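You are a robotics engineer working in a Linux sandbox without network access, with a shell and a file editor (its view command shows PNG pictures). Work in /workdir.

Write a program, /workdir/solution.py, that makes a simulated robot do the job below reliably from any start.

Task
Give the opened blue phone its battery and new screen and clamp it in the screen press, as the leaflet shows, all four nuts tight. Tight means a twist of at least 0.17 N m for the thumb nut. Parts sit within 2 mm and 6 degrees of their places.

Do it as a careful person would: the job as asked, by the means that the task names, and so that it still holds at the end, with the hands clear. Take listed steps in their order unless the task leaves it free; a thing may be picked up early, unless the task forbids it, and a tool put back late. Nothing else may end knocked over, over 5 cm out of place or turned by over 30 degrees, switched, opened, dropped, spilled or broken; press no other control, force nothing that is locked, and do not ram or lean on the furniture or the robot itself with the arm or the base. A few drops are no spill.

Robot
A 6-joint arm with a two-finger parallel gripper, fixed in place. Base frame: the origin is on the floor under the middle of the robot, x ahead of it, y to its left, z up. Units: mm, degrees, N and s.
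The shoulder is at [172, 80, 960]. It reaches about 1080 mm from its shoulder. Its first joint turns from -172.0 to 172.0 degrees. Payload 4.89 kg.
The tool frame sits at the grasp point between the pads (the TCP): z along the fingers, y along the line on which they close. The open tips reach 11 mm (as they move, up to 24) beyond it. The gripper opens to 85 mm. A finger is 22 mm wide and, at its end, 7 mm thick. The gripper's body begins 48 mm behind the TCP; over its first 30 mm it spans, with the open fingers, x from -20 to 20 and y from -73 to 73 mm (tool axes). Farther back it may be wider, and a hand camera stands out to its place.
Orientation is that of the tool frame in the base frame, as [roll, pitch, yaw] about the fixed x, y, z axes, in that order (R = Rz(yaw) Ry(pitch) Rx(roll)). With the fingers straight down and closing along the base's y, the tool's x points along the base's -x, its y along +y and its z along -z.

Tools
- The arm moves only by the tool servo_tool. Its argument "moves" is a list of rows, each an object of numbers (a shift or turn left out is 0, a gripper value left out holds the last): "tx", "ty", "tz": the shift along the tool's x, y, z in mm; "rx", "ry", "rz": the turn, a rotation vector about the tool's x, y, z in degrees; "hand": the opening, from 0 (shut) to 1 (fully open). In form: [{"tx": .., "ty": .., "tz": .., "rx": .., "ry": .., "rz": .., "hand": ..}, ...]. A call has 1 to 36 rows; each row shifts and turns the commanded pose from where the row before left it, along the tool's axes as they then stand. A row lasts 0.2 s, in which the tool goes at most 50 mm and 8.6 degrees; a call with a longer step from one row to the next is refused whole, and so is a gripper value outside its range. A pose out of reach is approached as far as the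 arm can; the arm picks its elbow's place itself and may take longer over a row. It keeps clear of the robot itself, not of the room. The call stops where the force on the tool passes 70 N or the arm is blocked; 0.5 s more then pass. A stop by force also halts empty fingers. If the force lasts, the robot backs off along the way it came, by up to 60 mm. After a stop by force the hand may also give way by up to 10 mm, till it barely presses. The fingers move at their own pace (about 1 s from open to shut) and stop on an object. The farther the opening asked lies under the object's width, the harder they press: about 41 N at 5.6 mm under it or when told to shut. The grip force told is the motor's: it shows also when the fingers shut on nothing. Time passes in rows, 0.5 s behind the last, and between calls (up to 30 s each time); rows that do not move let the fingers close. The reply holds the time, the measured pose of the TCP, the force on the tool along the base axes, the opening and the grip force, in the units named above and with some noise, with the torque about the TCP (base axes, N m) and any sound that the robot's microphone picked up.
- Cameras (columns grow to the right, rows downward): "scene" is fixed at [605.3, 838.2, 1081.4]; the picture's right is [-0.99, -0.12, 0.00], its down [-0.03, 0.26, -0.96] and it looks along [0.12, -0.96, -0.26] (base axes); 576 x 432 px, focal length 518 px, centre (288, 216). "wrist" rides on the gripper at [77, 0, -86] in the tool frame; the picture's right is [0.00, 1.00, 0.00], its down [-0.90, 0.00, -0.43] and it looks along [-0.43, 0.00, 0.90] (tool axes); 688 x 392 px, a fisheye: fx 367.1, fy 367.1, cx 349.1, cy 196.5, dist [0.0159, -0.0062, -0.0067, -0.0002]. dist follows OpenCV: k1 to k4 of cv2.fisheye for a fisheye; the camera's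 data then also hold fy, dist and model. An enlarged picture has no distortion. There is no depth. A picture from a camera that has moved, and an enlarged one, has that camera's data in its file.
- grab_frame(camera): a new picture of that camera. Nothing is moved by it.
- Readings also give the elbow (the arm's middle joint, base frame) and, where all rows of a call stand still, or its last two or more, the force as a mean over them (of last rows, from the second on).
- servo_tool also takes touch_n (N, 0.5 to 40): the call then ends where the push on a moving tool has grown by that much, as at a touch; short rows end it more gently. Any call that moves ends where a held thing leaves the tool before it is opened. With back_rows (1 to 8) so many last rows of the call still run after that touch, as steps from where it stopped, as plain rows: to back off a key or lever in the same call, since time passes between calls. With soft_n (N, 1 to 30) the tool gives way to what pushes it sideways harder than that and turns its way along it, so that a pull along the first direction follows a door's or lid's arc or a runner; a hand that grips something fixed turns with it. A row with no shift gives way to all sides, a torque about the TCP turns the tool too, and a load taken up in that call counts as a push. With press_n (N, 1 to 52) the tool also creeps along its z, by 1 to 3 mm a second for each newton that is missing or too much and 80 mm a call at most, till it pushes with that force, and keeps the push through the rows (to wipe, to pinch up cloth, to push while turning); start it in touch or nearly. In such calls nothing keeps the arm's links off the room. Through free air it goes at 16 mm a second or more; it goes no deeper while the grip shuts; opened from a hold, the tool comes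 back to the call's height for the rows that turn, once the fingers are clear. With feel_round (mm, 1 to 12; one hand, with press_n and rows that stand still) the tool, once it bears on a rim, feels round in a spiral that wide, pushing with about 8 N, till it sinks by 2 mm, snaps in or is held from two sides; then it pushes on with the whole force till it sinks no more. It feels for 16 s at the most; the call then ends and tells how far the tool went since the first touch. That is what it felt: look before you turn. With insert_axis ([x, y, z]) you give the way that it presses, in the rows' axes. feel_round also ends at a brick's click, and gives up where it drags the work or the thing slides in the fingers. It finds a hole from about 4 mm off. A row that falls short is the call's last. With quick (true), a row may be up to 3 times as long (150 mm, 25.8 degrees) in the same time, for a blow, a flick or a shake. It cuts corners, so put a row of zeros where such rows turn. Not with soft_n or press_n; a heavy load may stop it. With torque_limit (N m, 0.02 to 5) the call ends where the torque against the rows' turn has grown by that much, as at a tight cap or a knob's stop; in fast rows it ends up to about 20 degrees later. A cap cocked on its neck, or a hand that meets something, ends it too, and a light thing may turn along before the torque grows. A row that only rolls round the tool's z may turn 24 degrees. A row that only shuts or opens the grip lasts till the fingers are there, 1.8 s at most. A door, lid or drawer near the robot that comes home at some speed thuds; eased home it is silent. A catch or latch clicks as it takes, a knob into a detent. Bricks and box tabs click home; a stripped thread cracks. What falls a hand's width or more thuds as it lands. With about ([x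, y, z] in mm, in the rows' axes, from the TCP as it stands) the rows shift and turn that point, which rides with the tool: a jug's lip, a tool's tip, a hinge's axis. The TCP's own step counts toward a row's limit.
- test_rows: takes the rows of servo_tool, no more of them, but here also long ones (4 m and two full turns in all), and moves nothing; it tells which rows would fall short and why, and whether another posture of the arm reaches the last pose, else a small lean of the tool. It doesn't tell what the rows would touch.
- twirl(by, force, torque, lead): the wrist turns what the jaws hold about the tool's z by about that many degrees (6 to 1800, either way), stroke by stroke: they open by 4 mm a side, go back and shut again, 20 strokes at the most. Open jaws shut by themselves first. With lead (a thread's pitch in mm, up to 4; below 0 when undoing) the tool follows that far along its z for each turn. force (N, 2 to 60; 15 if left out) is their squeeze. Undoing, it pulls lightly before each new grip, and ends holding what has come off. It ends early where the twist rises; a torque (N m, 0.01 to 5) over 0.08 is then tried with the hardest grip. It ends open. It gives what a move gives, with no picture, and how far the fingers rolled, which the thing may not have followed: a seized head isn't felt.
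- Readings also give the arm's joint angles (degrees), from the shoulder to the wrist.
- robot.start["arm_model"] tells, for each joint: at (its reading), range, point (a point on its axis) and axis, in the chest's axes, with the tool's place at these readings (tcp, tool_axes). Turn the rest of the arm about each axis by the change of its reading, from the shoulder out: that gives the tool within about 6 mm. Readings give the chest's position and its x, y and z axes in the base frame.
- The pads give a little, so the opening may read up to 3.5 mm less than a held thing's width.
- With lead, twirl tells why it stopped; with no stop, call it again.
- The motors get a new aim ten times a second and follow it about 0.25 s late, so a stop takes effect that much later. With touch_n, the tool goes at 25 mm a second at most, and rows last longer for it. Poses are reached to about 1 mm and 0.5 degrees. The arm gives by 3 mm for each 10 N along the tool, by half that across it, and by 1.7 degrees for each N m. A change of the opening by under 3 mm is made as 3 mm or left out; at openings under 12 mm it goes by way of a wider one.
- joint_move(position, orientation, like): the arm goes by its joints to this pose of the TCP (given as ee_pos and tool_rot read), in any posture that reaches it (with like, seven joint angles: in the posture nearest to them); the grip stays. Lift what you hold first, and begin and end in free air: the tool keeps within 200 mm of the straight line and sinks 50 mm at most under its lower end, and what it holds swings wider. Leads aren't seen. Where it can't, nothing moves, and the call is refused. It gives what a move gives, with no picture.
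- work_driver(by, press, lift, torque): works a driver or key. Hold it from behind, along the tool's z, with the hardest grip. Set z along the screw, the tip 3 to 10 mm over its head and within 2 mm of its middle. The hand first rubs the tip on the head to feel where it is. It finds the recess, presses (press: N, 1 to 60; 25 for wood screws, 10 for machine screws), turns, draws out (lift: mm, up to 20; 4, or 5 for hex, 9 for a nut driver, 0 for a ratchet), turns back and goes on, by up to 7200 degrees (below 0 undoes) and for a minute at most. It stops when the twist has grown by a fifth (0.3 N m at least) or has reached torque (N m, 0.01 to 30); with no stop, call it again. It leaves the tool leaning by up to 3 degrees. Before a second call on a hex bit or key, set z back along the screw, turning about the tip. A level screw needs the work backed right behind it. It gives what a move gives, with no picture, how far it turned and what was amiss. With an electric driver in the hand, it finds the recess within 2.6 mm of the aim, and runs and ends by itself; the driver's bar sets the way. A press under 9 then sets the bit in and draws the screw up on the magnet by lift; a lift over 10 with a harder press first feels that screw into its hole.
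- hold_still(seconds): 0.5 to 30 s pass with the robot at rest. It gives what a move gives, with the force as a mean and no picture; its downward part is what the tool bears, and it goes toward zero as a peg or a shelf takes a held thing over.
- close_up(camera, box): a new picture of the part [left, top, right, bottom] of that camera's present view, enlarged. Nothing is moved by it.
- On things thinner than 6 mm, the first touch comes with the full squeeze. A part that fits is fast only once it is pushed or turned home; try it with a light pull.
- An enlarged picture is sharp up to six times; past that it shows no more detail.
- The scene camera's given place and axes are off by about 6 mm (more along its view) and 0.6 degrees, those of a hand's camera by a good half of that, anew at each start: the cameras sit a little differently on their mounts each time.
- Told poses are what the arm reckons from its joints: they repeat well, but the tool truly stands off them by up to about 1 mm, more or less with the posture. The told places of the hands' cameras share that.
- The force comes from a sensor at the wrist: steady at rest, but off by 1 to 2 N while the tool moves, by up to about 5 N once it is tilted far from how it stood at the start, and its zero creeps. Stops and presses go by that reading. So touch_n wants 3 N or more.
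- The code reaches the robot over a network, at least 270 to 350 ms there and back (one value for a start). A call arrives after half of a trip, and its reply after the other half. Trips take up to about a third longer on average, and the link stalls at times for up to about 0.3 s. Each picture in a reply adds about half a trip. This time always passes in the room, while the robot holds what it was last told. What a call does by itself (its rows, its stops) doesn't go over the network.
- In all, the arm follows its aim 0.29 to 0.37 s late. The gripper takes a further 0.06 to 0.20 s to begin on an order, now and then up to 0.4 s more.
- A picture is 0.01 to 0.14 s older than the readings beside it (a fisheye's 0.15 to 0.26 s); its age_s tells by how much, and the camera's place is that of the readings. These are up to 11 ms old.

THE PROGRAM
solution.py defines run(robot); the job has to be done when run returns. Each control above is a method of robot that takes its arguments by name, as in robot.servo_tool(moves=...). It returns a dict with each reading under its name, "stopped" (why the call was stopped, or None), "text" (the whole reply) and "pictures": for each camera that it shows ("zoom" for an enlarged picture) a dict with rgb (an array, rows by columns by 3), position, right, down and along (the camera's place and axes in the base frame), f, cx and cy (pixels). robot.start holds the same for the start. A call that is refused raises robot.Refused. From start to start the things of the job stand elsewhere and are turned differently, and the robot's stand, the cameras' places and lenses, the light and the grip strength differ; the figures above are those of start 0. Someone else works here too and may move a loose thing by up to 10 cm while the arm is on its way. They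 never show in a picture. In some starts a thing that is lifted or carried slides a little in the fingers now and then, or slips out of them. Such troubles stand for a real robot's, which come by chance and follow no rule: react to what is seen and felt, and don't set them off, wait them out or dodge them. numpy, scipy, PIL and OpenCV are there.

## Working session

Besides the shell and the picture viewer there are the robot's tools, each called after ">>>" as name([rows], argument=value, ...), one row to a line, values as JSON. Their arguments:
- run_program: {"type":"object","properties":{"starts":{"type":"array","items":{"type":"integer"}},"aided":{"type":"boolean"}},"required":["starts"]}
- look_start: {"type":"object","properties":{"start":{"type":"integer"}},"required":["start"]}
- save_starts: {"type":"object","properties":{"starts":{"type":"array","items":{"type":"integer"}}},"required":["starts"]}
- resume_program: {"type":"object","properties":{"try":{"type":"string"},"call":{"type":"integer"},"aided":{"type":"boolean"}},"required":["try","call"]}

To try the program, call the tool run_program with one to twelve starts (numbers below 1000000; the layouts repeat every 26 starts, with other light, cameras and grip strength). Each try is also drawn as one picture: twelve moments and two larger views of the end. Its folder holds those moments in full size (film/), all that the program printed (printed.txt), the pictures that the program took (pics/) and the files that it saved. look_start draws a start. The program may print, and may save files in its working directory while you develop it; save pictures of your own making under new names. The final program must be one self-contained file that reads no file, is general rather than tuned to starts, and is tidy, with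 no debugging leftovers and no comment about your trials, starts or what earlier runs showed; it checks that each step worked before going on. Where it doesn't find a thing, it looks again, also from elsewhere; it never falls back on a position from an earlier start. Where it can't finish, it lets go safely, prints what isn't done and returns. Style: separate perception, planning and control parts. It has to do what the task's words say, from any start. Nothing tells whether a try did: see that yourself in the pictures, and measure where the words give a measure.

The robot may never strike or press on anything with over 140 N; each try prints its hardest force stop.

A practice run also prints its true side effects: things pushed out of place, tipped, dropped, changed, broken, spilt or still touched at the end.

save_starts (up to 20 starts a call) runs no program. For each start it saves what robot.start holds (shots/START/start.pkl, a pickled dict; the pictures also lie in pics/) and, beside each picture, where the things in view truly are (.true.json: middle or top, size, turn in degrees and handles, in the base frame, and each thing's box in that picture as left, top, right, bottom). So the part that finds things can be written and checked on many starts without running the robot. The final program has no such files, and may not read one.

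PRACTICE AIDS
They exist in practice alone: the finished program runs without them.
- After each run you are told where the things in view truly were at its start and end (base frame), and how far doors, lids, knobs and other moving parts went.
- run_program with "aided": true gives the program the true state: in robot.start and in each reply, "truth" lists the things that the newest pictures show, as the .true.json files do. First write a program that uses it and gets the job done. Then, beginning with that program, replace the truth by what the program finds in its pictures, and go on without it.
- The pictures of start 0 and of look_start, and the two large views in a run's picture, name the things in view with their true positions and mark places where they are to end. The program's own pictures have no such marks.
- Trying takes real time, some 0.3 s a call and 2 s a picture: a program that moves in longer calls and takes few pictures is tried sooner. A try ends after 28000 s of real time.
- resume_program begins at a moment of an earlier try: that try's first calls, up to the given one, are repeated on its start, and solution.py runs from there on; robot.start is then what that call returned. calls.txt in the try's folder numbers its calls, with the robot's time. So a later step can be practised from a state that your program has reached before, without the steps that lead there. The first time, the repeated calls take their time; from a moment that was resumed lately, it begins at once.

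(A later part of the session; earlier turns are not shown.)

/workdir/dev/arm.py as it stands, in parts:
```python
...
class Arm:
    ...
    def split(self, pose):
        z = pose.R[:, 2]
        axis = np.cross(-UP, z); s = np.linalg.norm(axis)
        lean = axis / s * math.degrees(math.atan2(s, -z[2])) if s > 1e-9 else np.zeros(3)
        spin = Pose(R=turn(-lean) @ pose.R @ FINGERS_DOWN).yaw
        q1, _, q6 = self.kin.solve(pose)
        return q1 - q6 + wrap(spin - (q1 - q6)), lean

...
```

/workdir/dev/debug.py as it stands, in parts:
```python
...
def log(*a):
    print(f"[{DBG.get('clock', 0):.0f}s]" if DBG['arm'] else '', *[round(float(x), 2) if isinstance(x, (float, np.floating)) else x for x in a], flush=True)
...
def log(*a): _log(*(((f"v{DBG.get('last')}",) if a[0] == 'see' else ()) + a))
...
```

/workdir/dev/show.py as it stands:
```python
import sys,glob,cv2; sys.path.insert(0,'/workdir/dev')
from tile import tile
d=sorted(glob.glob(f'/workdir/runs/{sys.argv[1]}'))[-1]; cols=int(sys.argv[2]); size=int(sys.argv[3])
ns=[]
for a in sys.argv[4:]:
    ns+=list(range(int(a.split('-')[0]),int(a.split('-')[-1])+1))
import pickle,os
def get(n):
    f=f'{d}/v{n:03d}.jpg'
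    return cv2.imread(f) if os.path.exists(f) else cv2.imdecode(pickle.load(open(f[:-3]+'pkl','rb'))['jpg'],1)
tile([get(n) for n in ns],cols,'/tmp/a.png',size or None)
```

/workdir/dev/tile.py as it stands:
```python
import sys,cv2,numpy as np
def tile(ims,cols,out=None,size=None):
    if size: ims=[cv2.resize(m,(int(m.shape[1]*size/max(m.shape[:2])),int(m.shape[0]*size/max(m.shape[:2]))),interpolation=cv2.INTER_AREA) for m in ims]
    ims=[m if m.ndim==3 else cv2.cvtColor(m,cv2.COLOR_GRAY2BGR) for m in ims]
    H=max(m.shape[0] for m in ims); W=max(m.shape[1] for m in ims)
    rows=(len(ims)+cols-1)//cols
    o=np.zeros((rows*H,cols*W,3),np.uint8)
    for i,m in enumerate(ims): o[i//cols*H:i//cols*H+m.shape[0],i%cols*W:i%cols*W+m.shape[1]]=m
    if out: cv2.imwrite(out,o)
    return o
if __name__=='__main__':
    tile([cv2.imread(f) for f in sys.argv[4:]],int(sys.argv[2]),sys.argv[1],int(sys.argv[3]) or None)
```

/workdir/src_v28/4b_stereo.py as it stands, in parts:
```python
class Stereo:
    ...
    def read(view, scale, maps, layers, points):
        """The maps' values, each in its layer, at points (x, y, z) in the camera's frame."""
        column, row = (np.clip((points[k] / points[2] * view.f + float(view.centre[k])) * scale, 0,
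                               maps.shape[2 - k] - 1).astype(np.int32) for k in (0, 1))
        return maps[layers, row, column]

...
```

```bash
cd /workdir && grep -nE "TROUBLE|INJECT|plan |located|stock|best" runs/029_start75/log.txt | tail -90 | cut -c1-230
```

```text
462:[3380s] stock [('thumb nut', 0.82, array([ 760., -433.,  756.])), ('thumb nut', 0.82, array([ 858., -291.,  756.])), ('thumb nut', 0.6, array([ 770., -415.,  756.]))]
463:[3401s] located thumb nut [ 769.73 -414.63  761.89] 110 [(0.31, <760.99 -436.00 762.91 r 1.4 -21.8 yaw 149.65>, 16), (0.31, <760.99 -435.99 762.91 r 16.4 1.0 yaw -30.35>, 16)]
464:[3401s]   views 371-373 best 0.43 at [ 761.28 -434.59  757.97] 16 truth ([762.0, -434.0, 749.0], 0, 'err 1')
465:[3401s] stock [('thumb nut', 0.82, array([ 760., -433.,  756.])), ('thumb nut', 0.82, array([ 858., -291.,  756.])), ('thumb nut', 0.6, array([ 770., -415.,  756.]))]
466:[3432s] stock [('thumb nut', 0.87, array([ 859., -292.,  756.])), ('thumb nut', 0.84, array([ 761., -434.,  756.])), ('thumb nut', 0.6, array([ 770., -415.,  756.]))]
467:[3454s] located thumb nut [743.37 -91.57 761.89] 110 [(0.47, <742.93 -121.17 763.57 r 39.9 86.2 yaw 89.26>, 93), (0.47, <742.92 -121.17 763.55 r -103.1 47.7 yaw -90.72>, 93)]
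468:[3472s] located thumb nut [743.37 -91.57 761.89] 110 [(0.33, <726.79 -126.65 763.85 r 20.9 -77.8 yaw -82.51>, 79), (0.33, <727.30 -119.45 758.37 r -102.4 -37.9 yaw 86.38>, 91)]
469:[3472s]   views 380-385 best 0.53 at [ 731.81 -127.26  762.86] 79 truth ([848.0, -195.0, 806.0], 0, 'err 134')
470:[3472s] stock [('thumb nut', 0.87, array([ 859., -292.,  756.])), ('thumb nut', 0.84, array([ 761., -434.,  756.])), ('thumb nut', 0.6, array([ 770., -415.,  756.]))]
471:[3493s] located thumb nut [ 734.61 -240.51  761.89] 110 [(0.38, <739.11 -139.45 760.18 r -85.2 74.5 yaw -91.35>, 102), (0.37, <738.15 -146.20 757.67 r 105.0 52.3 yaw 79.02>, 102)]
472:[3493s]   views 386-388 best 0.50 at [ 734.08 -139.13  761.22] 102 truth ([848.0, -195.0, 806.0], 0, 'err 127')
473:[3493s] stock [('thumb nut', 0.87, array([ 859., -292.,  756.])), ('thumb nut', 0.84, array([ 761., -434.,  756.])), ('thumb nut', 0.6, array([ 770., -415.,  756.]))]
474:[3514s] located thumb nut [617.47 -84.16 761.89] 110 [(0.48, <723.95 -121.58 761.29 r -136.2 -16.3 yaw 40.08>, 109), (0.48, <723.97 -121.59 761.24 r 13.1 -109.2 yaw -139.92>, 109)]
475:[3530s] located thumb nut [617.47 -84.16 761.89] 110 [(0.46, <738.04 -118.86 768.55 r -32.3 49.3 yaw -81.23>, 55), (0.45, <738.03 -118.85 768.57 r 53.1 35.1 yaw 98.92>, 55)]
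476:[3530s]   views 389-394 best 0.66 at [ 733.81 -118.63  765.61] 55 truth ([848.0, -195.0, 806.0], 0, 'err 137')
477:[3530s] stock [('thumb nut', 0.87, array([ 859., -292.,  756.])), ('thumb nut', 0.84, array([ 761., -434.,  756.])), ('thumb nut', 0.66, array([ 738., -119.,  769.]))]
478:[3551s] located thumb nut [869.28 -98.98 761.89] 110 [(0.38, <798.65 -115.73 803.23 r 52.6 102.5 yaw 103.79>, 113), (0.37, <798.62 -115.79 803.20 r -118.1 60.6 yaw -76.19>, 113)]
479:[3551s]   views 395-397 best 0.50 at [ 793.93 -115.35  805.25] 113 truth ([848.0, -195.0, 806.0], 0, 'err 96')
480:[3551s] stock [('thumb nut', 0.87, array([ 859., -292.,  756.])), ('thumb nut', 0.84, array([ 761., -434.,  756.])), ('thumb nut', 0.66, array([ 738., -119.,  769.]))]
481:[3572s] located thumb nut [ 608.71 -233.1   761.89] 110 [(0.56, <731.96 -145.76 771.81 r 33.8 47.1 yaw 73.35>, 55), (0.56, <731.94 -145.76 771.84 r -52.8 37.8 yaw -106.65>, 55)]
482:[3588s] located thumb nut [ 608.71 -233.1   761.89] 110 [(0.51, <723.72 -153.98 759.98 r -98.3 -86.8 yaw 84.68>, 123), (0.51, <723.77 -153.95 759.90 r 86.6 -98.1 yaw -95.32>, 123)]
483:[3588s]   views 398-403 best 0.71 at [ 728.05 -154.22  762.77] 123 truth ([848.0, -195.0, 806.0], 0, 'err 127')
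484:[3588s] stock [('thumb nut', 0.87, array([ 859., -292.,  756.])), ('thumb nut', 0.84, array([ 761., -434.,  756.])), ('thumb nut', 0.7, array([ 721., -163.,  763.]))]
485:[3608s] located thumb nut [ 725.52 -163.31  761.89] 35 [(0.4, <725.05 -149.37 767.27 r 83.3 -65.5 yaw -102.45>, 89), (0.4, <725.03 -149.40 767.31 r -56.6 -72.1 yaw 77.55>, 89)]
486:[3608s]   views 404-406 best 0.52 at [ 730.09 -150.44  767.19] 89 truth ([848.0, -195.0, 806.0], 0, 'err 126')
487:[3629s] located thumb nut [ 725.52 -163.31  761.89] 110 [(0.47, <739.78 -144.76 765.04 r 82.5 61.5 yaw 85.92>, 93), (0.47, <739.79 -144.78 765.04 r -59.3 79.5 yaw -94.09>, 93)]
488:[3644s] located thumb nut [ 725.52 -163.31  761.89] 110 [(0.45, <727.55 -134.80 761.14 r -80.0 -80.2 yaw 87.40>, 106), (0.45, <727.55 -134.82 761.11 r 82.2 -82.0 yaw -92.59>, 106)]
489:[3644s]   views 407-412 best 0.65 at [ 732.49 -135.12  762.57] 106 truth ([848.0, -195.0, 806.0], 0, 'err 130')
490:[3644s] TROUBLE Trouble('the thumb nut is not where it was')
491:[3674s] stock [('thumb nut', 0.86, array([ 760., -433.,  756.])), ('thumb nut', 0.82, array([ 858., -292.,  756.])), ('thumb nut', 0.58, array([ 772., -412.,  756.]))]
492:[3693s] located thumb nut [ 725.52 -163.31  761.89] 110 [(0.46, <727.46 -135.09 762.80 r 6.0 -99.9 yaw -136.10>, 100), (0.46, <727.46 -135.09 762.80 r -130.9 -7.9 yaw 43.88>, 100)]
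493:[3708s] located thumb nut [ 725.52 -163.31  761.89] 110 [(0.46, <727.65 -134.71 762.01 r 46.0 -94.8 yaw -101.63>, 102), (0.46, <727.65 -134.74 762.00 r -105.7 -51.3 yaw 78.38>, 102)]
494:[3708s]   views 418-423 best 0.66 at [ 732.68 -135.02  763.07] 102 truth ([848.0, -195.0, 806.0], 0, 'err 130')
495:[3708s] stock [('thumb nut', 0.86, array([ 760., -433.,  756.])), ('thumb nut', 0.82, array([ 858., -292.,  756.])), ('thumb nut', 0.58, array([ 772., -412.,  756.]))]
496:[3728s] located thumb nut [ 771.86 -412.26  761.89] 110 [(0.34, <760.16 -435.56 762.82 r 15.4 -2.8 yaw -34.80>, 15), (0.34, <760.16 -435.56 762.82 r -3.7 -20.0 yaw 145.20>, 15)]
497:[3728s]   views 424-426 best 0.46 at [ 760.8  -434.35  757.85] 15 truth ([762.0, -434.0, 749.0], 0, 'err 1')
498:[3728s] stock [('thumb nut', 0.86, array([ 760., -433.,  756.])), ('thumb nut', 0.82, array([ 858., -292.,  756.])), ('thumb nut', 0.58, array([ 772., -412.,  756.]))]
499:[3759s] stock [('thumb nut', 0.88, array([ 860., -292.,  756.])), ('thumb nut', 0.86, array([ 760., -433.,  756.])), ('thumb nut', 0.58, array([ 772., -412.,  756.]))]
500:[3779s] located thumb nut [743.37 -91.57 761.89] 110 [(0.51, <855.60 -131.04 807.10 r -21.0 63.9 yaw -67.63>, 66), (0.51, <855.60 -131.04 807.10 r 78.0 25.6 yaw 112.36>, 66)]
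501:[3794s] located thumb nut [743.37 -91.57 761.89] 110 [(0.36, <738.68 -145.57 759.45 r 69.9 77.3 yaw 84.53>, 99), (0.36, <738.66 -145.64 759.34 r -83.4 75.4 yaw -95.43>, 99)]
502:[3794s]   views 433-438 best 0.56 at [ 733.65 -144.89  760.3 ] 99 truth ([848.0, -195.0, 806.0], 0, 'err 125')
503:[3794s] stock [('thumb nut', 0.88, array([ 860., -292.,  756.])), ('thumb nut', 0.86, array([ 760., -433.,  756.])), ('thumb nut', 0.58, array([ 772., -412.,  756.]))]
504:[3814s] located thumb nut [ 734.61 -240.51  761.89] 110 [(0.33, <787.93 -177.91 807.14 r -20.8 55.6 yaw -62.56>, 58), (0.33, <787.91 -177.91 807.17 r 67.7 25.3 yaw 117.45>, 58)]
505:[3814s]   views 439-441 best 0.45 at [ 783.57 -177.75  804.41] 58 truth ([848.0, -195.0, 806.0], 0, 'err 67')
506:[3814s] stock [('thumb nut', 0.88, array([ 860., -292.,  756.])), ('thumb nut', 0.86, array([ 760., -433.,  756.])), ('thumb nut', 0.58, array([ 772., -412.,  756.]))]
507:[3837s] located thumb nut [617.47 -84.16 761.89] 110 [(0.55, <732.26 -146.83 770.16 r -47.1 60.7 yaw -90.04>, 71), (0.54, <732.24 -146.72 770.26 r 62.5 48.5 yaw 89.95>, 71)]
508:[3853s] located thumb nut [617.47 -84.16 761.89] 110 [(0.43, <721.24 -151.29 760.56 r -66.4 -96.1 yaw 96.98>, 113), (0.43, <721.25 -151.30 760.58 r 104.2 -71.9 yaw -82.95>, 113)]
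509:[3853s]   views 442-447 best 0.63 at [ 725.99 -151.48  762.54] 113 truth ([848.0, -195.0, 806.0], 0, 'err 130')
510:[3853s] stock [('thumb nut', 0.88, array([ 860., -292.,  756.])), ('thumb nut', 0.86, array([ 760., -433.,  756.])), ('thumb nut', 0.58, array([ 772., -412.,  756.]))]
511:[3873s] located thumb nut [ 608.71 -233.1   761.89] 110 [(0.0, <706.63 -137.67 774.59 r -149.3 -28.1 yaw 33.16>, 128), (0.0, <706.63 -137.67 774.59 r 23.9 -126.9 yaw -146.84>, 128)]
512:[3873s]   views 448-450 best 0.12 at [ 710.66 -137.91  777.78] 128 truth ([848.0, -195.0, 806.0], 0, 'err 149')
513:[3873s] stock [('thumb nut', 0.88, array([ 860., -292.,  756.])), ('thumb nut', 0.86, array([ 760., -433.,  756.])), ('thumb nut', 0.58, array([ 772., -412.,  756.]))]
514:[3896s] located thumb nut [869.28 -98.98 761.89] 110 [(0.38, <785.20 -115.18 807.10 r -73.9 -29.1 yaw 105.85>, 66), (0.38, <785.18 -115.17 807.05 r 24.8 -63.0 yaw -74.18>, 66)]
515:[3896s]   views 451-453 best 0.50 at [ 789.88 -115.57  804.97] 66 truth ([848.0, -195.0, 806.0], 0, 'err 98')
516:[3896s] stock [('thumb nut', 0.88, array([ 860., -292.,  756.])), ('thumb nut', 0.86, array([ 760., -433.,  756.])), ('thumb nut', 0.58, array([ 772., -412.,  756.]))]
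517:[3916s] located thumb nut [ 860.51 -247.92  761.89] 110 [(0.35, <859.14 -291.32 752.85 r 47.4 169.0 yaw 148.62>, 168), (0.35, <859.13 -291.32 752.84 r -162.0 45.5 yaw -31.38>, 168)]
518:[3916s]   views 454-456 best 0.47 at [ 858.55 -292.23  757.88] 168 truth ([859.0, -291.0, 749.0], 0, 'err 1')
519:[3916s] stock [('thumb nut', 0.88, array([ 860., -292.,  756.])), ('thumb nut', 0.86, array([ 760., -433.,  756.])), ('thumb nut', 0.58, array([ 772., -412.,  756.]))]
520:[3940s] located thumb nut [752.14  57.36 761.89] 110 [(0.0, <643.79 162.19 833.91 r -65.6 2.9 yaw 170.27>, 45), (0.0, <643.79 162.19 833.91 r -2.0 -44.9 yaw -9.73>, 45)]
521:[3940s]   views 457-459 best 0.12 at [647.39 161.74 830.26] 45 truth ([848.0, -195.0, 806.0], 0, 'err 409')
522:[3940s] stock [('thumb nut', 0.88, array([ 860., -292.,  756.])), ('thumb nut', 0.86, array([ 760., -433.,  756.])), ('thumb nut', 0.58, array([ 772., -412.,  756.]))]
523:[3959s] located thumb nut [ 725.84 -389.45  761.89] 110 [(0.36, <762.49 -430.48 767.83 r -10.0 14.7 yaw 72.32>, 17), (0.35, <762.49 -430.48 767.82 r -16.0 -10.9 yaw -107.68>, 17)]
524:[3959s]   views 460-462 best 0.48 at [ 761.99 -431.87  762.89] 17 truth ([762.0, -434.0, 749.0], 0, 'err 2')
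525:[3959s] stock [('thumb nut', 0.88, array([ 860., -292.,  756.])), ('thumb nut', 0.86, array([ 760., -433.,  756.])), ('thumb nut', 0.58, array([ 772., -412.,  756.]))]
526:[3983s] located thumb nut [626.24  64.77 761.89] 110 [(0.0, <729.76 -40.11 790.37 r -76.6 106.3 yaw -114.09>, 124), (0.0, <729.76 -40.11 790.37 r -107.6 -77.5 yaw 65.91>, 124)]
527:[3983s]   views 463-465 best 0.12 at [728.92 -44.32 793.21] 124 truth ([848.0, -195.0, 806.0], 0, 'err 192')
528:[3983s] stock [('thumb nut', 0.88, array([ 860., -292.,  756.])), ('thumb nut', 0.86, array([ 760., -433.,  756.])), ('thumb nut', 0.58, array([ 772., -412.,  756.]))]
529:[4003s] located thumb nut [ 599.94 -382.04  761.89] 110 [(0.47, <515.34 -492.86 824.72 r -84.6 122.5 yaw -117.66>, 137), (0.47, <515.34 -492.86 824.72 r -116.1 -80.2 yaw 62.34>, 137)]
530:[4020s] located thumb nut [ 599.94 -382.04  761.89] 110 [(0.4, <506.03 -474.54 834.20 r -127.1 -58.6 yaw 40.90>, 138), (0.4, <506.03 -474.54 834.20 r -64.2 139.2 yaw -139.10>, 138)]
531:[4020s]   views 466-471 best 0.60 at [ 506.02 -478.01  838.01] 138 truth ([762.0, -434.0, 749.0], 0, 'err 260')
532:[4020s] stock [('thumb nut', 0.88, array([ 860., -292.,  756.])), ('thumb nut', 0.86, array([ 760., -433.,  756.])), ('thumb nut', 0.6, array([ 506., -475.,  834.]))]
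533:[4041s] located thumb nut [878.04  49.96 761.89] 110 [(0.31, <810.86 -73.97 820.02 r 139.8 4.0 yaw 20.33>, 109), (0.31, <810.86 -73.97 820.02 r -3.1 108.8 yaw -159.67>, 109)]
534:[4041s]   views 472-474 best 0.43 at [806.   -73.51 821.67] 109 truth ([848.0, -195.0, 806.0], 0, 'err 129')
535:[4041s] stock [('thumb nut', 0.88, array([ 860., -292.,  756.])), ('thumb nut', 0.86, array([ 760., -433.,  756.])), ('thumb nut', 0.6, array([ 506., -475.,  834.]))]
536:[4061s] located thumb nut [ 851.75 -396.86  761.89] 110 [(0.71, <777.13 -413.97 753.35 r -22.5 92.5 yaw -112.83>, 90), (0.71, <777.13 -413.97 753.35 r 98.7 24.0 yaw 67.20>, 90)]
537:[4061s]   views 475-477 best 0.83 at [ 772.38 -411.97  753.36] 90 truth ([771.0, -411.0, 754.0], 90, 'err 2')
538:[4061s] stock [('thumb nut', 0.88, array([ 860., -292.,  756.])), ('thumb nut', 0.86, array([ 760., -433.,  756.])), ('thumb nut', 0.83, array([ 777., -414.,  753.]))]
539:[4083s] located thumb nut [ 772.38 -411.97  761.89] 35 [(0.77, <777.40 -413.68 753.34 r -24.3 94.2 yaw -113.08>, 92), (0.77, <777.40 -413.68 753.34 r 101.0 26.0 yaw 66.92>, 92)]
540:[4083s]   views 478-480 best 0.89 at [ 772.6  -411.82  753.54] 92 truth ([771.0, -411.0, 754.0], 90, 'err 2')
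542:[4083s] plan rescue thumb nut w 24.0 bite 4 slack 8 (160.12851216559886, array([-30.04,   0.  ,   0.  ])) (-120.00000000000001, array([ 0., 59., -0.])) <778.93 -351.02 755.89 r -0.0 -0.0 yaw 40.00> 0
546:[4143s] located thumb nut [ 778.93 -351.02  761.89] 35 [(0.93, <775.53 -356.07 755.89 r -0.0 -0.0 yaw -155.97>, 0), (0.93, <775.53 -356.07 755.89 r 0.0 0.0 yaw 24.03>, 0)]
547:[4143s]   views 481-483 best 1.05 at [ 775.53 -356.07  750.74] 0 truth ([776.0, -356.0, 749.0], 0, 'err 0')
548:[4143s] plan fit thumb nut (119.99999999999999, array([0., 0., 0.])) [ 0.    0.   13.72] 8 0
570:[4276s] plan fit thumb nut (-45.00000000000002, array([0., 0., 0.])) [ 0.    0.   13.72] 8 0
592:[4388s] plan fit thumb nut (-30.00000000000003, array([0., 0., 0.])) [ 0.    0.   13.72] 8 0
596:[4402s] TROUBLE Trouble('the part slipped out of the fingers')
597:[4425s] stock [('thumb nut', 0.82, array([ 860., -280.,  756.]))]
598:[4443s] located thumb nut [ 859.78 -280.33  761.89] 35 [(0.97, <860.57 -279.63 755.89 r 0.0 0.0 yaw 0.00>, 0), (0.97, <860.57 -279.63 755.89 r -0.0 -0.0 yaw -180.00>, 0)]
599:[4443s]   views 500-502 best 1.09 at [ 860.57 -279.63  750.74] 0 truth ([861.0, -279.0, 749.0], 0, 'err 1')
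600:[4443s] plan fit thumb nut (-30.00000000000003, array([0., 0., 0.])) [ 0.    0.   13.72] 8 0
```

```bash
cd /workdir && cat dev/loctest.py dev/plantest.py dev/ed.py; ls runs/029_start65/plan*; ls runs/0*/plan*.pkl | wc -l; ls runs/0*/loc*.pkl | wc -l; nproc; sed -n 255,272p runs/029_start65/log.txt | cut -c1-220
```

```text
exec(open('/workdir/dev/lab.py').read())
import multiprocessing as mp
VIEW_ERROR=float(os.environ.get('VE',VIEW_ERROR))
def centre_of(kind,pose):
    c=kind.solid.corners(); return pose((c.min(0)+c.max(0))/2)
def one(f):
    d=load_drop(f); k=d['k']; t0=time.time()
    known=[t for t in d['things'] if not (t.kind is NUT and t.pose.p[2]>d['mat']+70)]
    others=sum((t.solid for t in known),NOTHING)
    S=Stereo(d['views'],k,np.r_[d['spot'][:2],d['mat']+20],d['mat'],others)
    r=S.sightings(110); t1=time.time()
    q,p=r[0]; cen=centre_of(k,p)
    t=min(d['true'],key=lambda t:length(cen-t['centre'])); e=length(cen-t['centre'])
    tilt=math.degrees(math.acos(np.clip(p.R[2,2],-1,1)))
    rival=max([s for s,o in r if length(centre_of(k,o)-cen)<8 and ((o.R[:,2]@p.R[:,2]<0) or (k.period==360 and o.R[:,1]@p.R[:,1]<0))]+[0]) if not k.reversible else 0
    de=abs(tilt-t['tilt']) if not k.reversible else min(abs(tilt-t['tilt']),abs(180-tilt-t['tilt']))
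    ims=[crop(v,cen if e<5 else d['true'][0]['centre'],length(k.halves)*1.4+5,[(k.all_round,p,(255,0,255))],200) for v in d['views']]
    cv2.putText(ims[0],d['name'],(2,12),0,.4,(0,0,255),1)
    return f"{d['name']:6s} {k.name:13s} q {q:.2f} rival {rival:.2f} err {e:5.1f} dz {cen[2]-t['centre'][2]-d['mat']+742:4.1f} tilt {tilt:4.0f} true {t['tilt']:4d} dist {length(np.array(t['centre'][:2])-d['spot'][:2]):4.0f} t {t1-t0:.1f}",e>3 or de>5,ims
if __name__=='__main__':
    fs=[f for f in DROPS if len(sys.argv)<2 or any(a in pickle.load(open(f,'rb'))['kind'] for a in sys.argv[1:])]
    cv2.setNumThreads(1); bad=[]
    with mp.Pool(2) as P:
        for s,e,ims in P.imap(one,fs):
            print(s,'  <<<' if e else '',flush=True)
            if e: bad+=ims
    if bad: tile(bad,9,'/tmp/a.png',None)
import sys,json,pickle,time,os; os.chdir('/tmp'); out=sys.stdout; sys.path.insert(0,'/workdir')
exec(open('/workdir/dev/lab.py').read())
for s in map(int,sys.argv[1:] or range(26)):
    t0=time.time(); st=pickle.load(open(f'/workdir/shots/{s}/start.pkl','rb')); reach=Reach(st); T={}
    for c in('scene','wrist'):
        for t in json.load(open(f'/workdir/shots/{s}/pics/000_{c}.true.json'))['things']: T[(t['name'],tuple(t['centre']))]=t
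    sc=Scene(true_pose([t for t in T.values() if t['name']=='press base'][0]))
    sc.lay_out([Thing(KINDS[t["name"]],true_pose(t)) for t in T.values() if t['name'] in KINDS and t['name']!='press base'])
    o=[]
    for step in LEAFLET:
        if not sc.loose(step.kind): o.append('?'); continue
        th=min(sc.loose(step.kind),key=lambda t:reach.polar(t.pose.p)[0]); d=step.kind.name.split()[-1][:4]
        if step.ledge is not None and not any(t.kind is PHONE and t.fitted for t in sc.things): continue
        for i in range(4):
            if w:=plan_fitting(sc,reach,th,step):
                g=w[0]; room=roomiest(g,th.pose,sc.solids(th))[1]; l=spin_and_lean(g.tool)[1][1]
                if room<2.4 or l or g.width==70 or g.bite!=step.kind.bite: d+=f'(room {room:.1f} w{g.width:.0f} l{l:.0f} b{g.bite})'
                th.pose,th.fitted=w[1],True; break
            if w:=plan_parking(sc,reach,th,step): d+=f' P{spin_and_lean(w[0].tool)[1][1]:.0f}w{w[0].width:.0f}'; th.pose=w[1]
            elif w:=plan_hooking(sc,reach,th): d+=f' H{spin_and_lean(w[0][0])[1][1]:.0f}'; th.pose=w[1]
            else: d+=' NONE'; break
        if len(d)>4: o.append(d)
    print(s,f'{time.time()-t0:.0f}s',' | '.join(o),flush=True)
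def sub(f,a,b):
    f='/workdir/src/'+f if '/' not in f else f
    s=open(f).read(); assert s.count(a)>=1,(f,a); open(f,'w').write(s.replace(a,b,1))
runs/029_start65/plan112.pkl
runs/029_start65/plan164.pkl
runs/029_start65/plan167.pkl
runs/029_start65/plan170.pkl
161
680
2
[1318s] v155 see thumb nut <819.73 -270.09 837.54 r -0.3 -0.2 yaw 36.65> 0.9 <0.07 0.07 0.04 r -0.1 -0.0 yaw 0.00>
[1318s] v155 see press base <808.86 -215.52 756.31 r 0.0 0.0 yaw 66.71> 0.84 <1.08 -0.70 -0.17 r 0.0 0.0 yaw 0.03>
[1320s] v156 see thumb nut <820.73 -269.51 828.26 r -0.3 -0.3 yaw 36.62> 0.91 <-0.01 -0.01 0.02 r -0.0 -0.0 yaw 0.00>
[1320s] v156 see press base <808.89 -215.39 756.18 r 0.0 0.0 yaw 66.69> 0.84 <0.14 0.02 -0.13 r 0.0 0.0 yaw -0.02>
[1325s]   ! stopped in row 4: the force on the tool changed by as much as was asked; the commanded pose now lies on the row's line, as far along as the tool got
[1325s] down <0.03 -0.75 -1.08 r -0.1 -0.0 yaw -0.01> [-2.4 -0.4 -2.6]
[1327s] stroke 170.88 None [-3.  -1.7  0.3] 0.01 [-0.08 -0.02  3.17]
[1334s] TROUBLE Trouble('the nut is no longer on its stud')
[1357s] stock [('thumb nut', 0.99, array([ 897., -488.,  757.])), ('thumb nut', 0.95, array([ 820., -531.,  757.])), ('thumb nut', 0.83, array([ 799., -264.,  757.]))]
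[1376s] located thumb nut [ 799.38 -263.63  763.06] 35 [(0.82, <796.12 -262.06 767.87 r 0.0 0.0 yaw 102.59>, 0), (0.82, <796.12 -262.06 767.87 r 0.0 0.0 yaw -77.41>, 0)]
[1376s]   views 162-164 best 0.94 at [ 796.12 -262.06  762.72] 0 truth ([797.0, -262.0, 763.0], 180, 'err 1')
[1376s]   planned 164 True 12.96
[1376s] plan rescue thumb nut w 24.0 bite 2.8 slack 4 (62.589125205583294, array([  0., -40.,   0.])) (-30.00000000000003, array([  0., -38.,   0.])) <760.48 -343.10 757.06 r -0.0 0.0 yaw 10.00> 0
[1413s] gripped 23.1 36.6 [-1.5  0.2  0.5]
[1428s]   ! stopped in row 9: the force on the tool changed by as much as was asked; the commanded pose now lies on the row's line, as far along as the tool got
[1428s] set down <2.66 -0.04 2.79 r 0.3 -0.6 yaw 0.08> [-0.5  1.9 -1.6]
[1448s] located thumb nut [ 760.48 -343.1   763.06] 35 [(0.79, <760.27 -342.48 743.10 r -71.7 165.0 yaw -133.01>, 180), (0.79, <760.27 -342.48 743.09 r -164.9 -71.7 yaw 46.99>, 180)]
[1448s]   views 165-167 best 0.91 at [ 760.27 -342.5   748.25] 180 truth ([761.0, -343.0, 749.0], 180, 'err 1')
```

```bash
cd /workdir && sed -n 247,256p runs/029_start65/log.txt | cut -c1-240; sed -n 272,300p runs/029_start65/log.txt | cut -c1-200; grep -h "best" runs/029_*/log.txt | grep -B1 -E "truth \(\[[^]]*\], (180|0)," >/dev/null; python - <<'E'
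import glob,re
n=0;bad=0
for f in sorted(glob.glob('/workdir/runs/02[69]_start*/log.txt')):
    L=open(f).read().split('\n')
    for i,l in enumerate(L):
        m=re.search(r"best ([\d.]+) at \[.*?\] (\d+) truth \(\[.*?\], (\d+), 'err (\d+)'",l)
        if m and float(m[1])>.7 and int(m[4])<5:
            k=re.search(r'located ([a-z ]+) \[',L[i-1])[1]
            if k in('thumb nut','end stop','opened phone','flat battery','new screen'):
                n+=1
                if abs(int(m[2])-int(m[3]))>60: bad+=1; print(f.split('/')[-2],k,l[:130])
print(n,bad)
E
```

```text
[1261s] INJECT 5 thumb nut 7 [ 818.8 -269.5  851. ]
[1261s] TROUBLE Trouble('the part slipped out of the fingers')
[1282s] stock [('thumb nut', 1.01, array([ 897., -490.,  757.])), ('thumb nut', 1.01, array([ 820., -530.,  757.])), ('thumb nut', 0.95, array([ 800., -329.,  757.]))]
[1300s] located thumb nut [ 800.39 -329.03  763.06] 35 [(1.02, <800.48 -328.32 757.06 r 0.0 0.0 yaw 0.00>, 0), (1.02, <800.48 -328.32 757.06 r -0.0 -0.0 yaw -180.00>, 0)]
[1300s]   views 151-153 best 1.14 at [ 800.48 -328.32  751.91] 0 truth ([801.0, -328.0, 749.0], 0, 'err 1')
[1300s] plan fit thumb nut (-59.999999999999986, array([0., 0., 0.])) [ 0.    0.   13.72] 8 0
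[1310s] v154 see thumb nut <800.53 -328.42 757.10 r 0.0 0.0 yaw 0.00> 0.91 <0.05 -0.10 0.04 r 0.0 0.0 yaw -0.00>
[1315s] gripped 24.1 36.4 [-1.1  0.5 -1.5]
[1318s] v155 see thumb nut <819.73 -270.09 837.54 r -0.3 -0.2 yaw 36.65> 0.9 <0.07 0.07 0.04 r -0.1 -0.0 yaw 0.00>
[1318s] v155 see press base <808.86 -215.52 756.31 r 0.0 0.0 yaw 66.71> 0.84 <1.08 -0.70 -0.17 r 0.0 0.0 yaw 0.03>
[1448s]   views 165-167 best 0.91 at [ 760.27 -342.5   748.25] 180 truth ([761.0, -343.0, 749.0], 180, 'err 1')
[1448s]   planned 167 True 0.7
[1448s] plan rescue thumb nut w 24.0 bite 5.5 slack 8 (-83.02390637423036, array([ -0.05, -24.  ,   0.  ])) (-150.0, array([-0., 59.,  0.])) <752.76 -364.37 754.52 r 16.7 94.8 yaw 120.00> 90
[1466s] gripped 23.1 36.7 [ 0.1  0.9 -1.8]
[1480s]   ! stopped in row 6: the force on the tool changed by as much as was asked; the commanded pose now lies on the row's line, as far along as the tool got
[1480s] set down <0.09 0.21 -0.29 r 0.2 0.2 yaw -0.05> [-0.3  1.6  0.8]
[1504s] located thumb nut [ 748.3  -366.95  763.06] 35 [(0.9, <751.48 -364.79 755.06 r -70.6 59.2 yaw -60.18>, 91), (0.9, <751.48 -364.79 755.06 r 71.5 85.4 yaw 119.82>, 91)]
[1504s]   views 168-170 best 1.02 at [ 747.02 -367.37  755.12] 91 truth ([746.0, -369.0, 754.0], 90, 'err 2')
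[1504s]   planned 170 True 0.53
[1504s] plan rescue thumb nut w 24.0 bite 10 slack 8 (30.02509261297831, array([ 0.06, 32.  , -0.  ])) (-30.00000000000003, array([  0., -38.,   0.])) <754.15 -355.75 757.06 r 0.0 0.0 yaw -100.00> 0
[1526s] gripped 23.1 36.6 [ 0.4  0.  -3. ]
[1540s]   ! stopped in row 7: the force on the tool changed by as much as was asked; the commanded pose now lies on the row's line, as far along as the tool got
[1540s] set down <0.81 -0.31 0.58 r -0.2 -0.3 yaw -0.08> [-0.6  1.1 -0.7]
[1560s] located thumb nut [ 754.15 -355.75  763.06] 35 [(1.06, <750.46 -353.55 757.06 r 0.0 0.0 yaw -1.82>, 0), (1.06, <750.45 -353.54 757.06 r 0.0 0.0 yaw 178.18>, 0)]
[1560s]   views 171-173 best 1.18 at [ 750.46 -353.55  751.91] 0 truth ([751.0, -354.0, 749.0], 0, 'err 1')
[1560s] plan fit thumb nut (-30.00000000000003, array([0., 0., 0.])) [ 0.    0.   13.72] 8 0
[1571s] v174 see thumb nut <750.52 -353.93 757.11 r 0.0 0.0 yaw -1.82> 0.89 <0.08 -0.38 0.05 r 0.0 0.0 yaw -0.00>
[1576s] gripped 23.1 36.4 [-1.   0.  -1.7]
[1579s] v175 see thumb nut <820.56 -268.84 836.76 r -0.0 -0.1 yaw 6.60> 0.9 <-0.03 0.09 -0.04 r 0.0 0.1 yaw 0.00>
[1579s] v175 see press base <809.30 -215.12 756.03 r 0.0 0.0 yaw 66.89> 0.81 <0.41 -0.27 -0.15 r 0.0 0.0 yaw 0.20>
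[1581s]   ! stopped in row 4: the force on the tool changed by as much as was asked; the commanded pose now lies on the row's line, as far along as the tool got
[1581s] TROUBLE Trouble('the thumb nut met something over its seat')
[1591s]   ! stopped in row 6: the force on the tool changed by as much as was asked; the commanded pose now lies on the row's line, as far along as the tool got
[1591s] set down <-0.32 0.39 -0.59 r -0.0 0.0 yaw -0.10> [-1.  -0.1 -1.5]
[1612s] stock [('thumb nut', 0.97, array([ 820., -531.,  757.])), ('thumb nut', 0.97, array([ 897., -488.,  757.])), ('thumb nut', 0.95, array([ 789., -332.,  757.]))]
[1631s] located thumb nut [ 788.5  -331.57  763.06] 35 [(1.07, <788.59 -331.51 757.06 r -0.0 -0.0 yaw -180.00>, 0), (1.07, <788.59 -331.51 757.06 r 0.0 0.0 yaw 0.00>, 0)]
[1631s]   views 181-183 best 1.19 at [ 788.59 -331.51  751.91] 0 truth ([789.0, -331.0, 749.0], 0, 'err 1')
[1631s] plan fit thumb nut (150.0, array([0., 0., 0.])) [ 0.    0.   13.72] 8 0
[1642s] v184 see thumb nut <788.44 -331.64 757.07 r -0.0 -0.0 yaw -180.00> 0.91 <0.14 0.12 0.02 r 0.0 0.0 yaw -0.00>
026_start6 end stop [244s]   views 28-30 best 0.97 at [ 854.51 -225.39  765.61] 166 truth ([851.0, -223.0, 766.0], 14, 'err 4')
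026_start6 end stop [263s]   views 31-33 best 0.98 at [ 854.91 -225.04  765.6 ] 166 truth ([851.0, -223.0, 766.0], 14, 'err 4')
029_start65 thumb nut [1376s]   views 162-164 best 0.94 at [ 796.12 -262.06  762.72] 0 truth ([797.0, -262.0, 763.0], 180, 'err 1')
029_start71 thumb nut [2797s]   views 293-295 best 0.86 at [ 889.11 -153.26  800.14] 40 truth ([888.0, -153.0, 802.0], 142, 'err 1')
029_start71 thumb nut [2819s]   views 296-298 best 1.04 at [ 889.14 -153.    800.12] 39 truth ([888.0, -153.0, 802.0], 142, 'err 1')
029_start75 end stop [606s]   views 63-65 best 0.84 at [ 868.72 -180.38  776.64] 150 truth ([865.0, -179.0, 775.0], 30, 'err 4')
029_start75 end stop [629s]   views 66-68 best 0.95 at [ 868.78 -180.32  776.75] 150 truth ([865.0, -179.0, 775.0], 30, 'err 4')
394 7
```

```bash
cd /workdir && ls runs/029_start65 | grep -vE "^(v|loc|plan)[0-9]"; grep -nE "\b13(1[89]|2[0-9]|3[0-5])(\.[0-9]+)? s" runs/029_start65/calls.txt | cut -c1-600; head -3 runs/029_start65/calls.txt | cut -c1-300
```

```text
calls.txt
film
film.png
fits.pkl
log.txt
pics
printed.txt
solution.py
start.pkl
526:526 1318.2 s servo_tool
527:527 1318.5 s close_up
528:528 1320.5 s servo_tool
529:529 1320.9 s close_up
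530:530 1322.8 s servo_tool
531:531 1324.6 s servo_tool
532:532 1327.2 s servo_tool
533:533 1329.2 s servo_tool
534:534 1333.1 s servo_tool
535:535 1334.5 s servo_tool
536:536 1335.9 s servo_tool
1 1.4 s servo_tool
2 5.4 s servo_tool
3 5.7 s grab_frame
```

```bash
cd /workdir && python - <<'E'
import glob,re,numpy as np
first=[];other=[]
for f in sorted(glob.glob('/workdir/runs/02[4689]_start*/log.txt')):
    L=open(f).read().split('\n')
    for i,l in enumerate(L):
        m=re.search(r"stroke ([\d.]+) (\S+.*?) \[(.*?)\] (-?[\d.]+) \[(.*?)\]",l)
        if m:
            z=float(m[5].split()[2])
            if 'down <' in L[i-1]:
                d=[float(x) for x in re.search(r'down <(.*?) r',L[i-1])[1].split()]
                first.append((z,d[2],float(m[1]),f.split('/')[-2],i))
            else: other.append(z)
z=np.array([x[0] for x in first]); print(len(z),np.percentile(z,[0,1,5,25,50,75,95,99,100]).round(2))
print(np.percentile(other,[0,1,5,25,50,75,95,99,100]).round(2))
print(np.percentile([x[1] for x in first],[0,1,5,25,50,75,95,99,100]).round(2))
for x in sorted(first)[-8:]: print(x)
E
```

```text
180 [-0.38 -0.3  -0.26 -0.07 -0.03  0.05  0.2   0.3   3.17]
[-2.31 -1.53 -0.75 -0.28  0.05  0.45  1.01  1.3   2.51]
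[-1.23 -1.2  -0.78 -0.37 -0.12  0.12  0.33  0.75  0.96]
(0.2, 0.13, 325.04, '026_start2', 350)
(0.25, -0.3, 161.7, '028_start55', 190)
(0.25, -0.01, 162.19, '028_start56', 206)
(0.25, 0.26, 163.31, '028_start56', 228)
(0.27, 0.3, 167.89, '028_start60', 203)
(0.3, -0.35, 325.09, '026_start22', 322)
(0.3, -0.12, 325.01, '026_start6', 404)
(3.17, -1.08, 170.88, '029_start65', 260)
```

```bash
cd /workdir && cat > solution.py <<'E'
import cv2
def run(robot):
    print(robot.start["text"][:1500])
    r = robot.close_up(camera="wrist", box=[250, 120, 450, 330])
    cv2.imwrite("a.png", r["pictures"]["zoom"]["rgb"][:, :, ::-1])
    print([t for t in r.get("truth", []) if t["name"] in ("thumb nut", "clamp bar")])
    r = robot.hold_still(seconds=1); print(r["text"][:600])
E
```

```text
(no output)
```

>>> resume_program(try="029_start65", call=532, aided=true)

```text
start 65: the program ran to its end; ended at 1330 s after 2 calls; force stops 0; side effects: sp nut1 is still touched; picture: runs/030_start65/film.png
truly, at the start (base frame, mm): press base middle [808.0, -216.0, 775.0], turned 67.0 degrees; end stop middle [633.0, -201.0, 757.0], turned -35.0 degrees; end stop middle [631.0, -310.0, 757.0], turned -179.0 degrees; thick pad middle [831.0, -76.0, 746.0], turned -88.0 degrees; top pad middle [612.0, -95.0, 746.0], turned -91.0 degrees; opened phone middle [828.0, 10.0, 746.0], turned -93.0 degrees; flat battery middle [669.0, 136.0, 756.0], turned -95.0 degrees; new screen middle [661.0, 50.0, 755.0], turned -95.0 degrees; press plate middle [1017.0, 86.0, 746.0], turned 67.0 degrees; clamp bar middle [664.0, -463.0, 747.0], turned -79.0 degrees; clamp bar middle [876.0, -361.0, 747.0], turned -179.0 degrees; thumb nut middle [898.0, -489.0, 749.0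], turned 112.0 degrees; thumb nut middle [780.0, -396.0, 749.0], turned 81.0 degrees; thumb nut middle [821.0, -531.0, 749.0], turned 151.0 degrees; thumb nut middle [602.0, -491.0, 749.0], turned -78.0 degrees
truly, at the end (base frame, mm): press base middle [808.0, -216.0, 775.0], turned 67.0 degrees; end stop middle [868.0, -241.0, 771.0], turned -113.0 degrees; end stop middle [749.0, -190.0, 771.0], turned 67.0 degrees; thick pad middle [808.0, -215.0, 760.0], turned -113.0 degrees; top pad middle [809.0, -216.0, 777.0], turned -113.0 degrees; opened phone middle [809.0, -215.0, 768.0], turned 67.0 degrees; press plate middle [808.0, -215.0, 785.0], turned -113.0 degrees; clamp bar middle [779.0, -204.0, 794.0], turned -113.0 degrees; clamp bar middle [838.0, -229.0, 794.0], turned 67.0 degrees; thumb nut middle [898.0, -489.0, 749.0], turned 112.0 degrees; thumb nut middle [821.0, -269.0, 815.0], turned -68.0 degrees; thumb nut middle [821.0, -531.0, 749.0], turned 151.0 degrees; thumb nut middle [797.0, -162.0, 806.0], turned 16.0 degrees; leaflet middle [1076.0, -215.0, 875.0], turned -91.0 degrees; parts board middle [664.0, 88.0, 748.0], turned -95.0 degrees; lens arm middle [806.0, -678.0, 753.0], turned -90.0 degrees
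clock: 1327.2
ee_pos: [820.4, -269.3, 836.7]
tool_rot: [180.0, 0.4, -14.5]
contact_force: [-3.0, -1.7, 0.3]
ft_torque: [-0.11, -0.15, 0.01]
grip_width: 23.5
gripper_force: 36.8
joint angles: [-29.0, 51.6, 0.0, 60.1, 111.3, 90.1, 165.4]
elbow: [355.1, -154.8, 1224.1]
joints allow a turn about the tool's z of: [10.0, -340.0]
chest position: [-0.1, -0.0, 960.1]
chest axes: [[1.0, 0.0, 0.0001], [0.0, 1.0, 0.0], [-0.0001, 0.0, 1.0]]
[{'name': 'clamp bar', 'centre': [779.0, -204.0, 794.0], 'size': [112.0, 16.0, 10.0], 'yaw': -113.0, 'tilt': 0, 'foot_top_z': [789.0, 799.0]}, {'name': 'clamp bar', 'centre': [838.0, -229.0, 794.0], 'size': [112.0, 16.0, 10.0], 'yaw': 67.0, 'tilt': 0, 'foot_top_z': [789.0, 799.0]}, {'name': 'thumb nut', 'centre': [898.0, -489.0, 749.0], 'size': [24.0, 24.0, 14.0], 'yaw': 112.0, 'tilt': 0, 'foot_top_z': [742.0, 756.0]}, {'name': 'thumb nut', 'centre': [821.0, -269.0, 815.0], 'size': [24.0, 24.0, 14.0], 'yaw': -68.0, 'tilt': 1, 'foot_top_z': [808.0, 822.0]}, {'name': 'thumb nut', 'centre': [821.0, -531.0, 749.0], 'size': [24.0, 24.0, 14.0], 'yaw': 151.0, 'tilt': 0, 'foot_top_z': [742.0, 756.0]}, {'name': 'thumb nut', 'centre': [797.0, -162.0, 806.0], 'size': [24.0, 24.0, 14.0], 'yaw': 16.0, 'tilt': 0, 'foot_top_z': [799.0, 813.0]}]
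clock: 1329.5
ee_pos: [820.4, -269.2, 836.7]
tool_rot: [180.0, 0.4, -14.5]
contact_force: [-2.8, -1.4, 0.1]
mean force: [-2.82, -1.51, 0.19]
ft_torque: [-0.11, -0.12, -0.01]
grip_width: 23.5
gripper_force: 36.6
joint angles: [-29.0, 51.6, 0.0, 60.1, 111.3, 90.1, 165.5]
elbow: [355.1, -154.8, 1224.1]
chest position: [-0.1, -0.0, 960.1]
chest axes: [[1.0, 0.0, 0.0001], [0.0, 1.0, 0.0], [-0.0001, 0.0, 1.0]]
```

```bash
cd /workdir && ls runs/030_start65 && python dev/show.py 029_start65 2 700 155-156 && cp /tmp/a.png /tmp/b.png
```

```text
a.png
calls.txt
film
film.png
pics
printed.txt
solution.py
```

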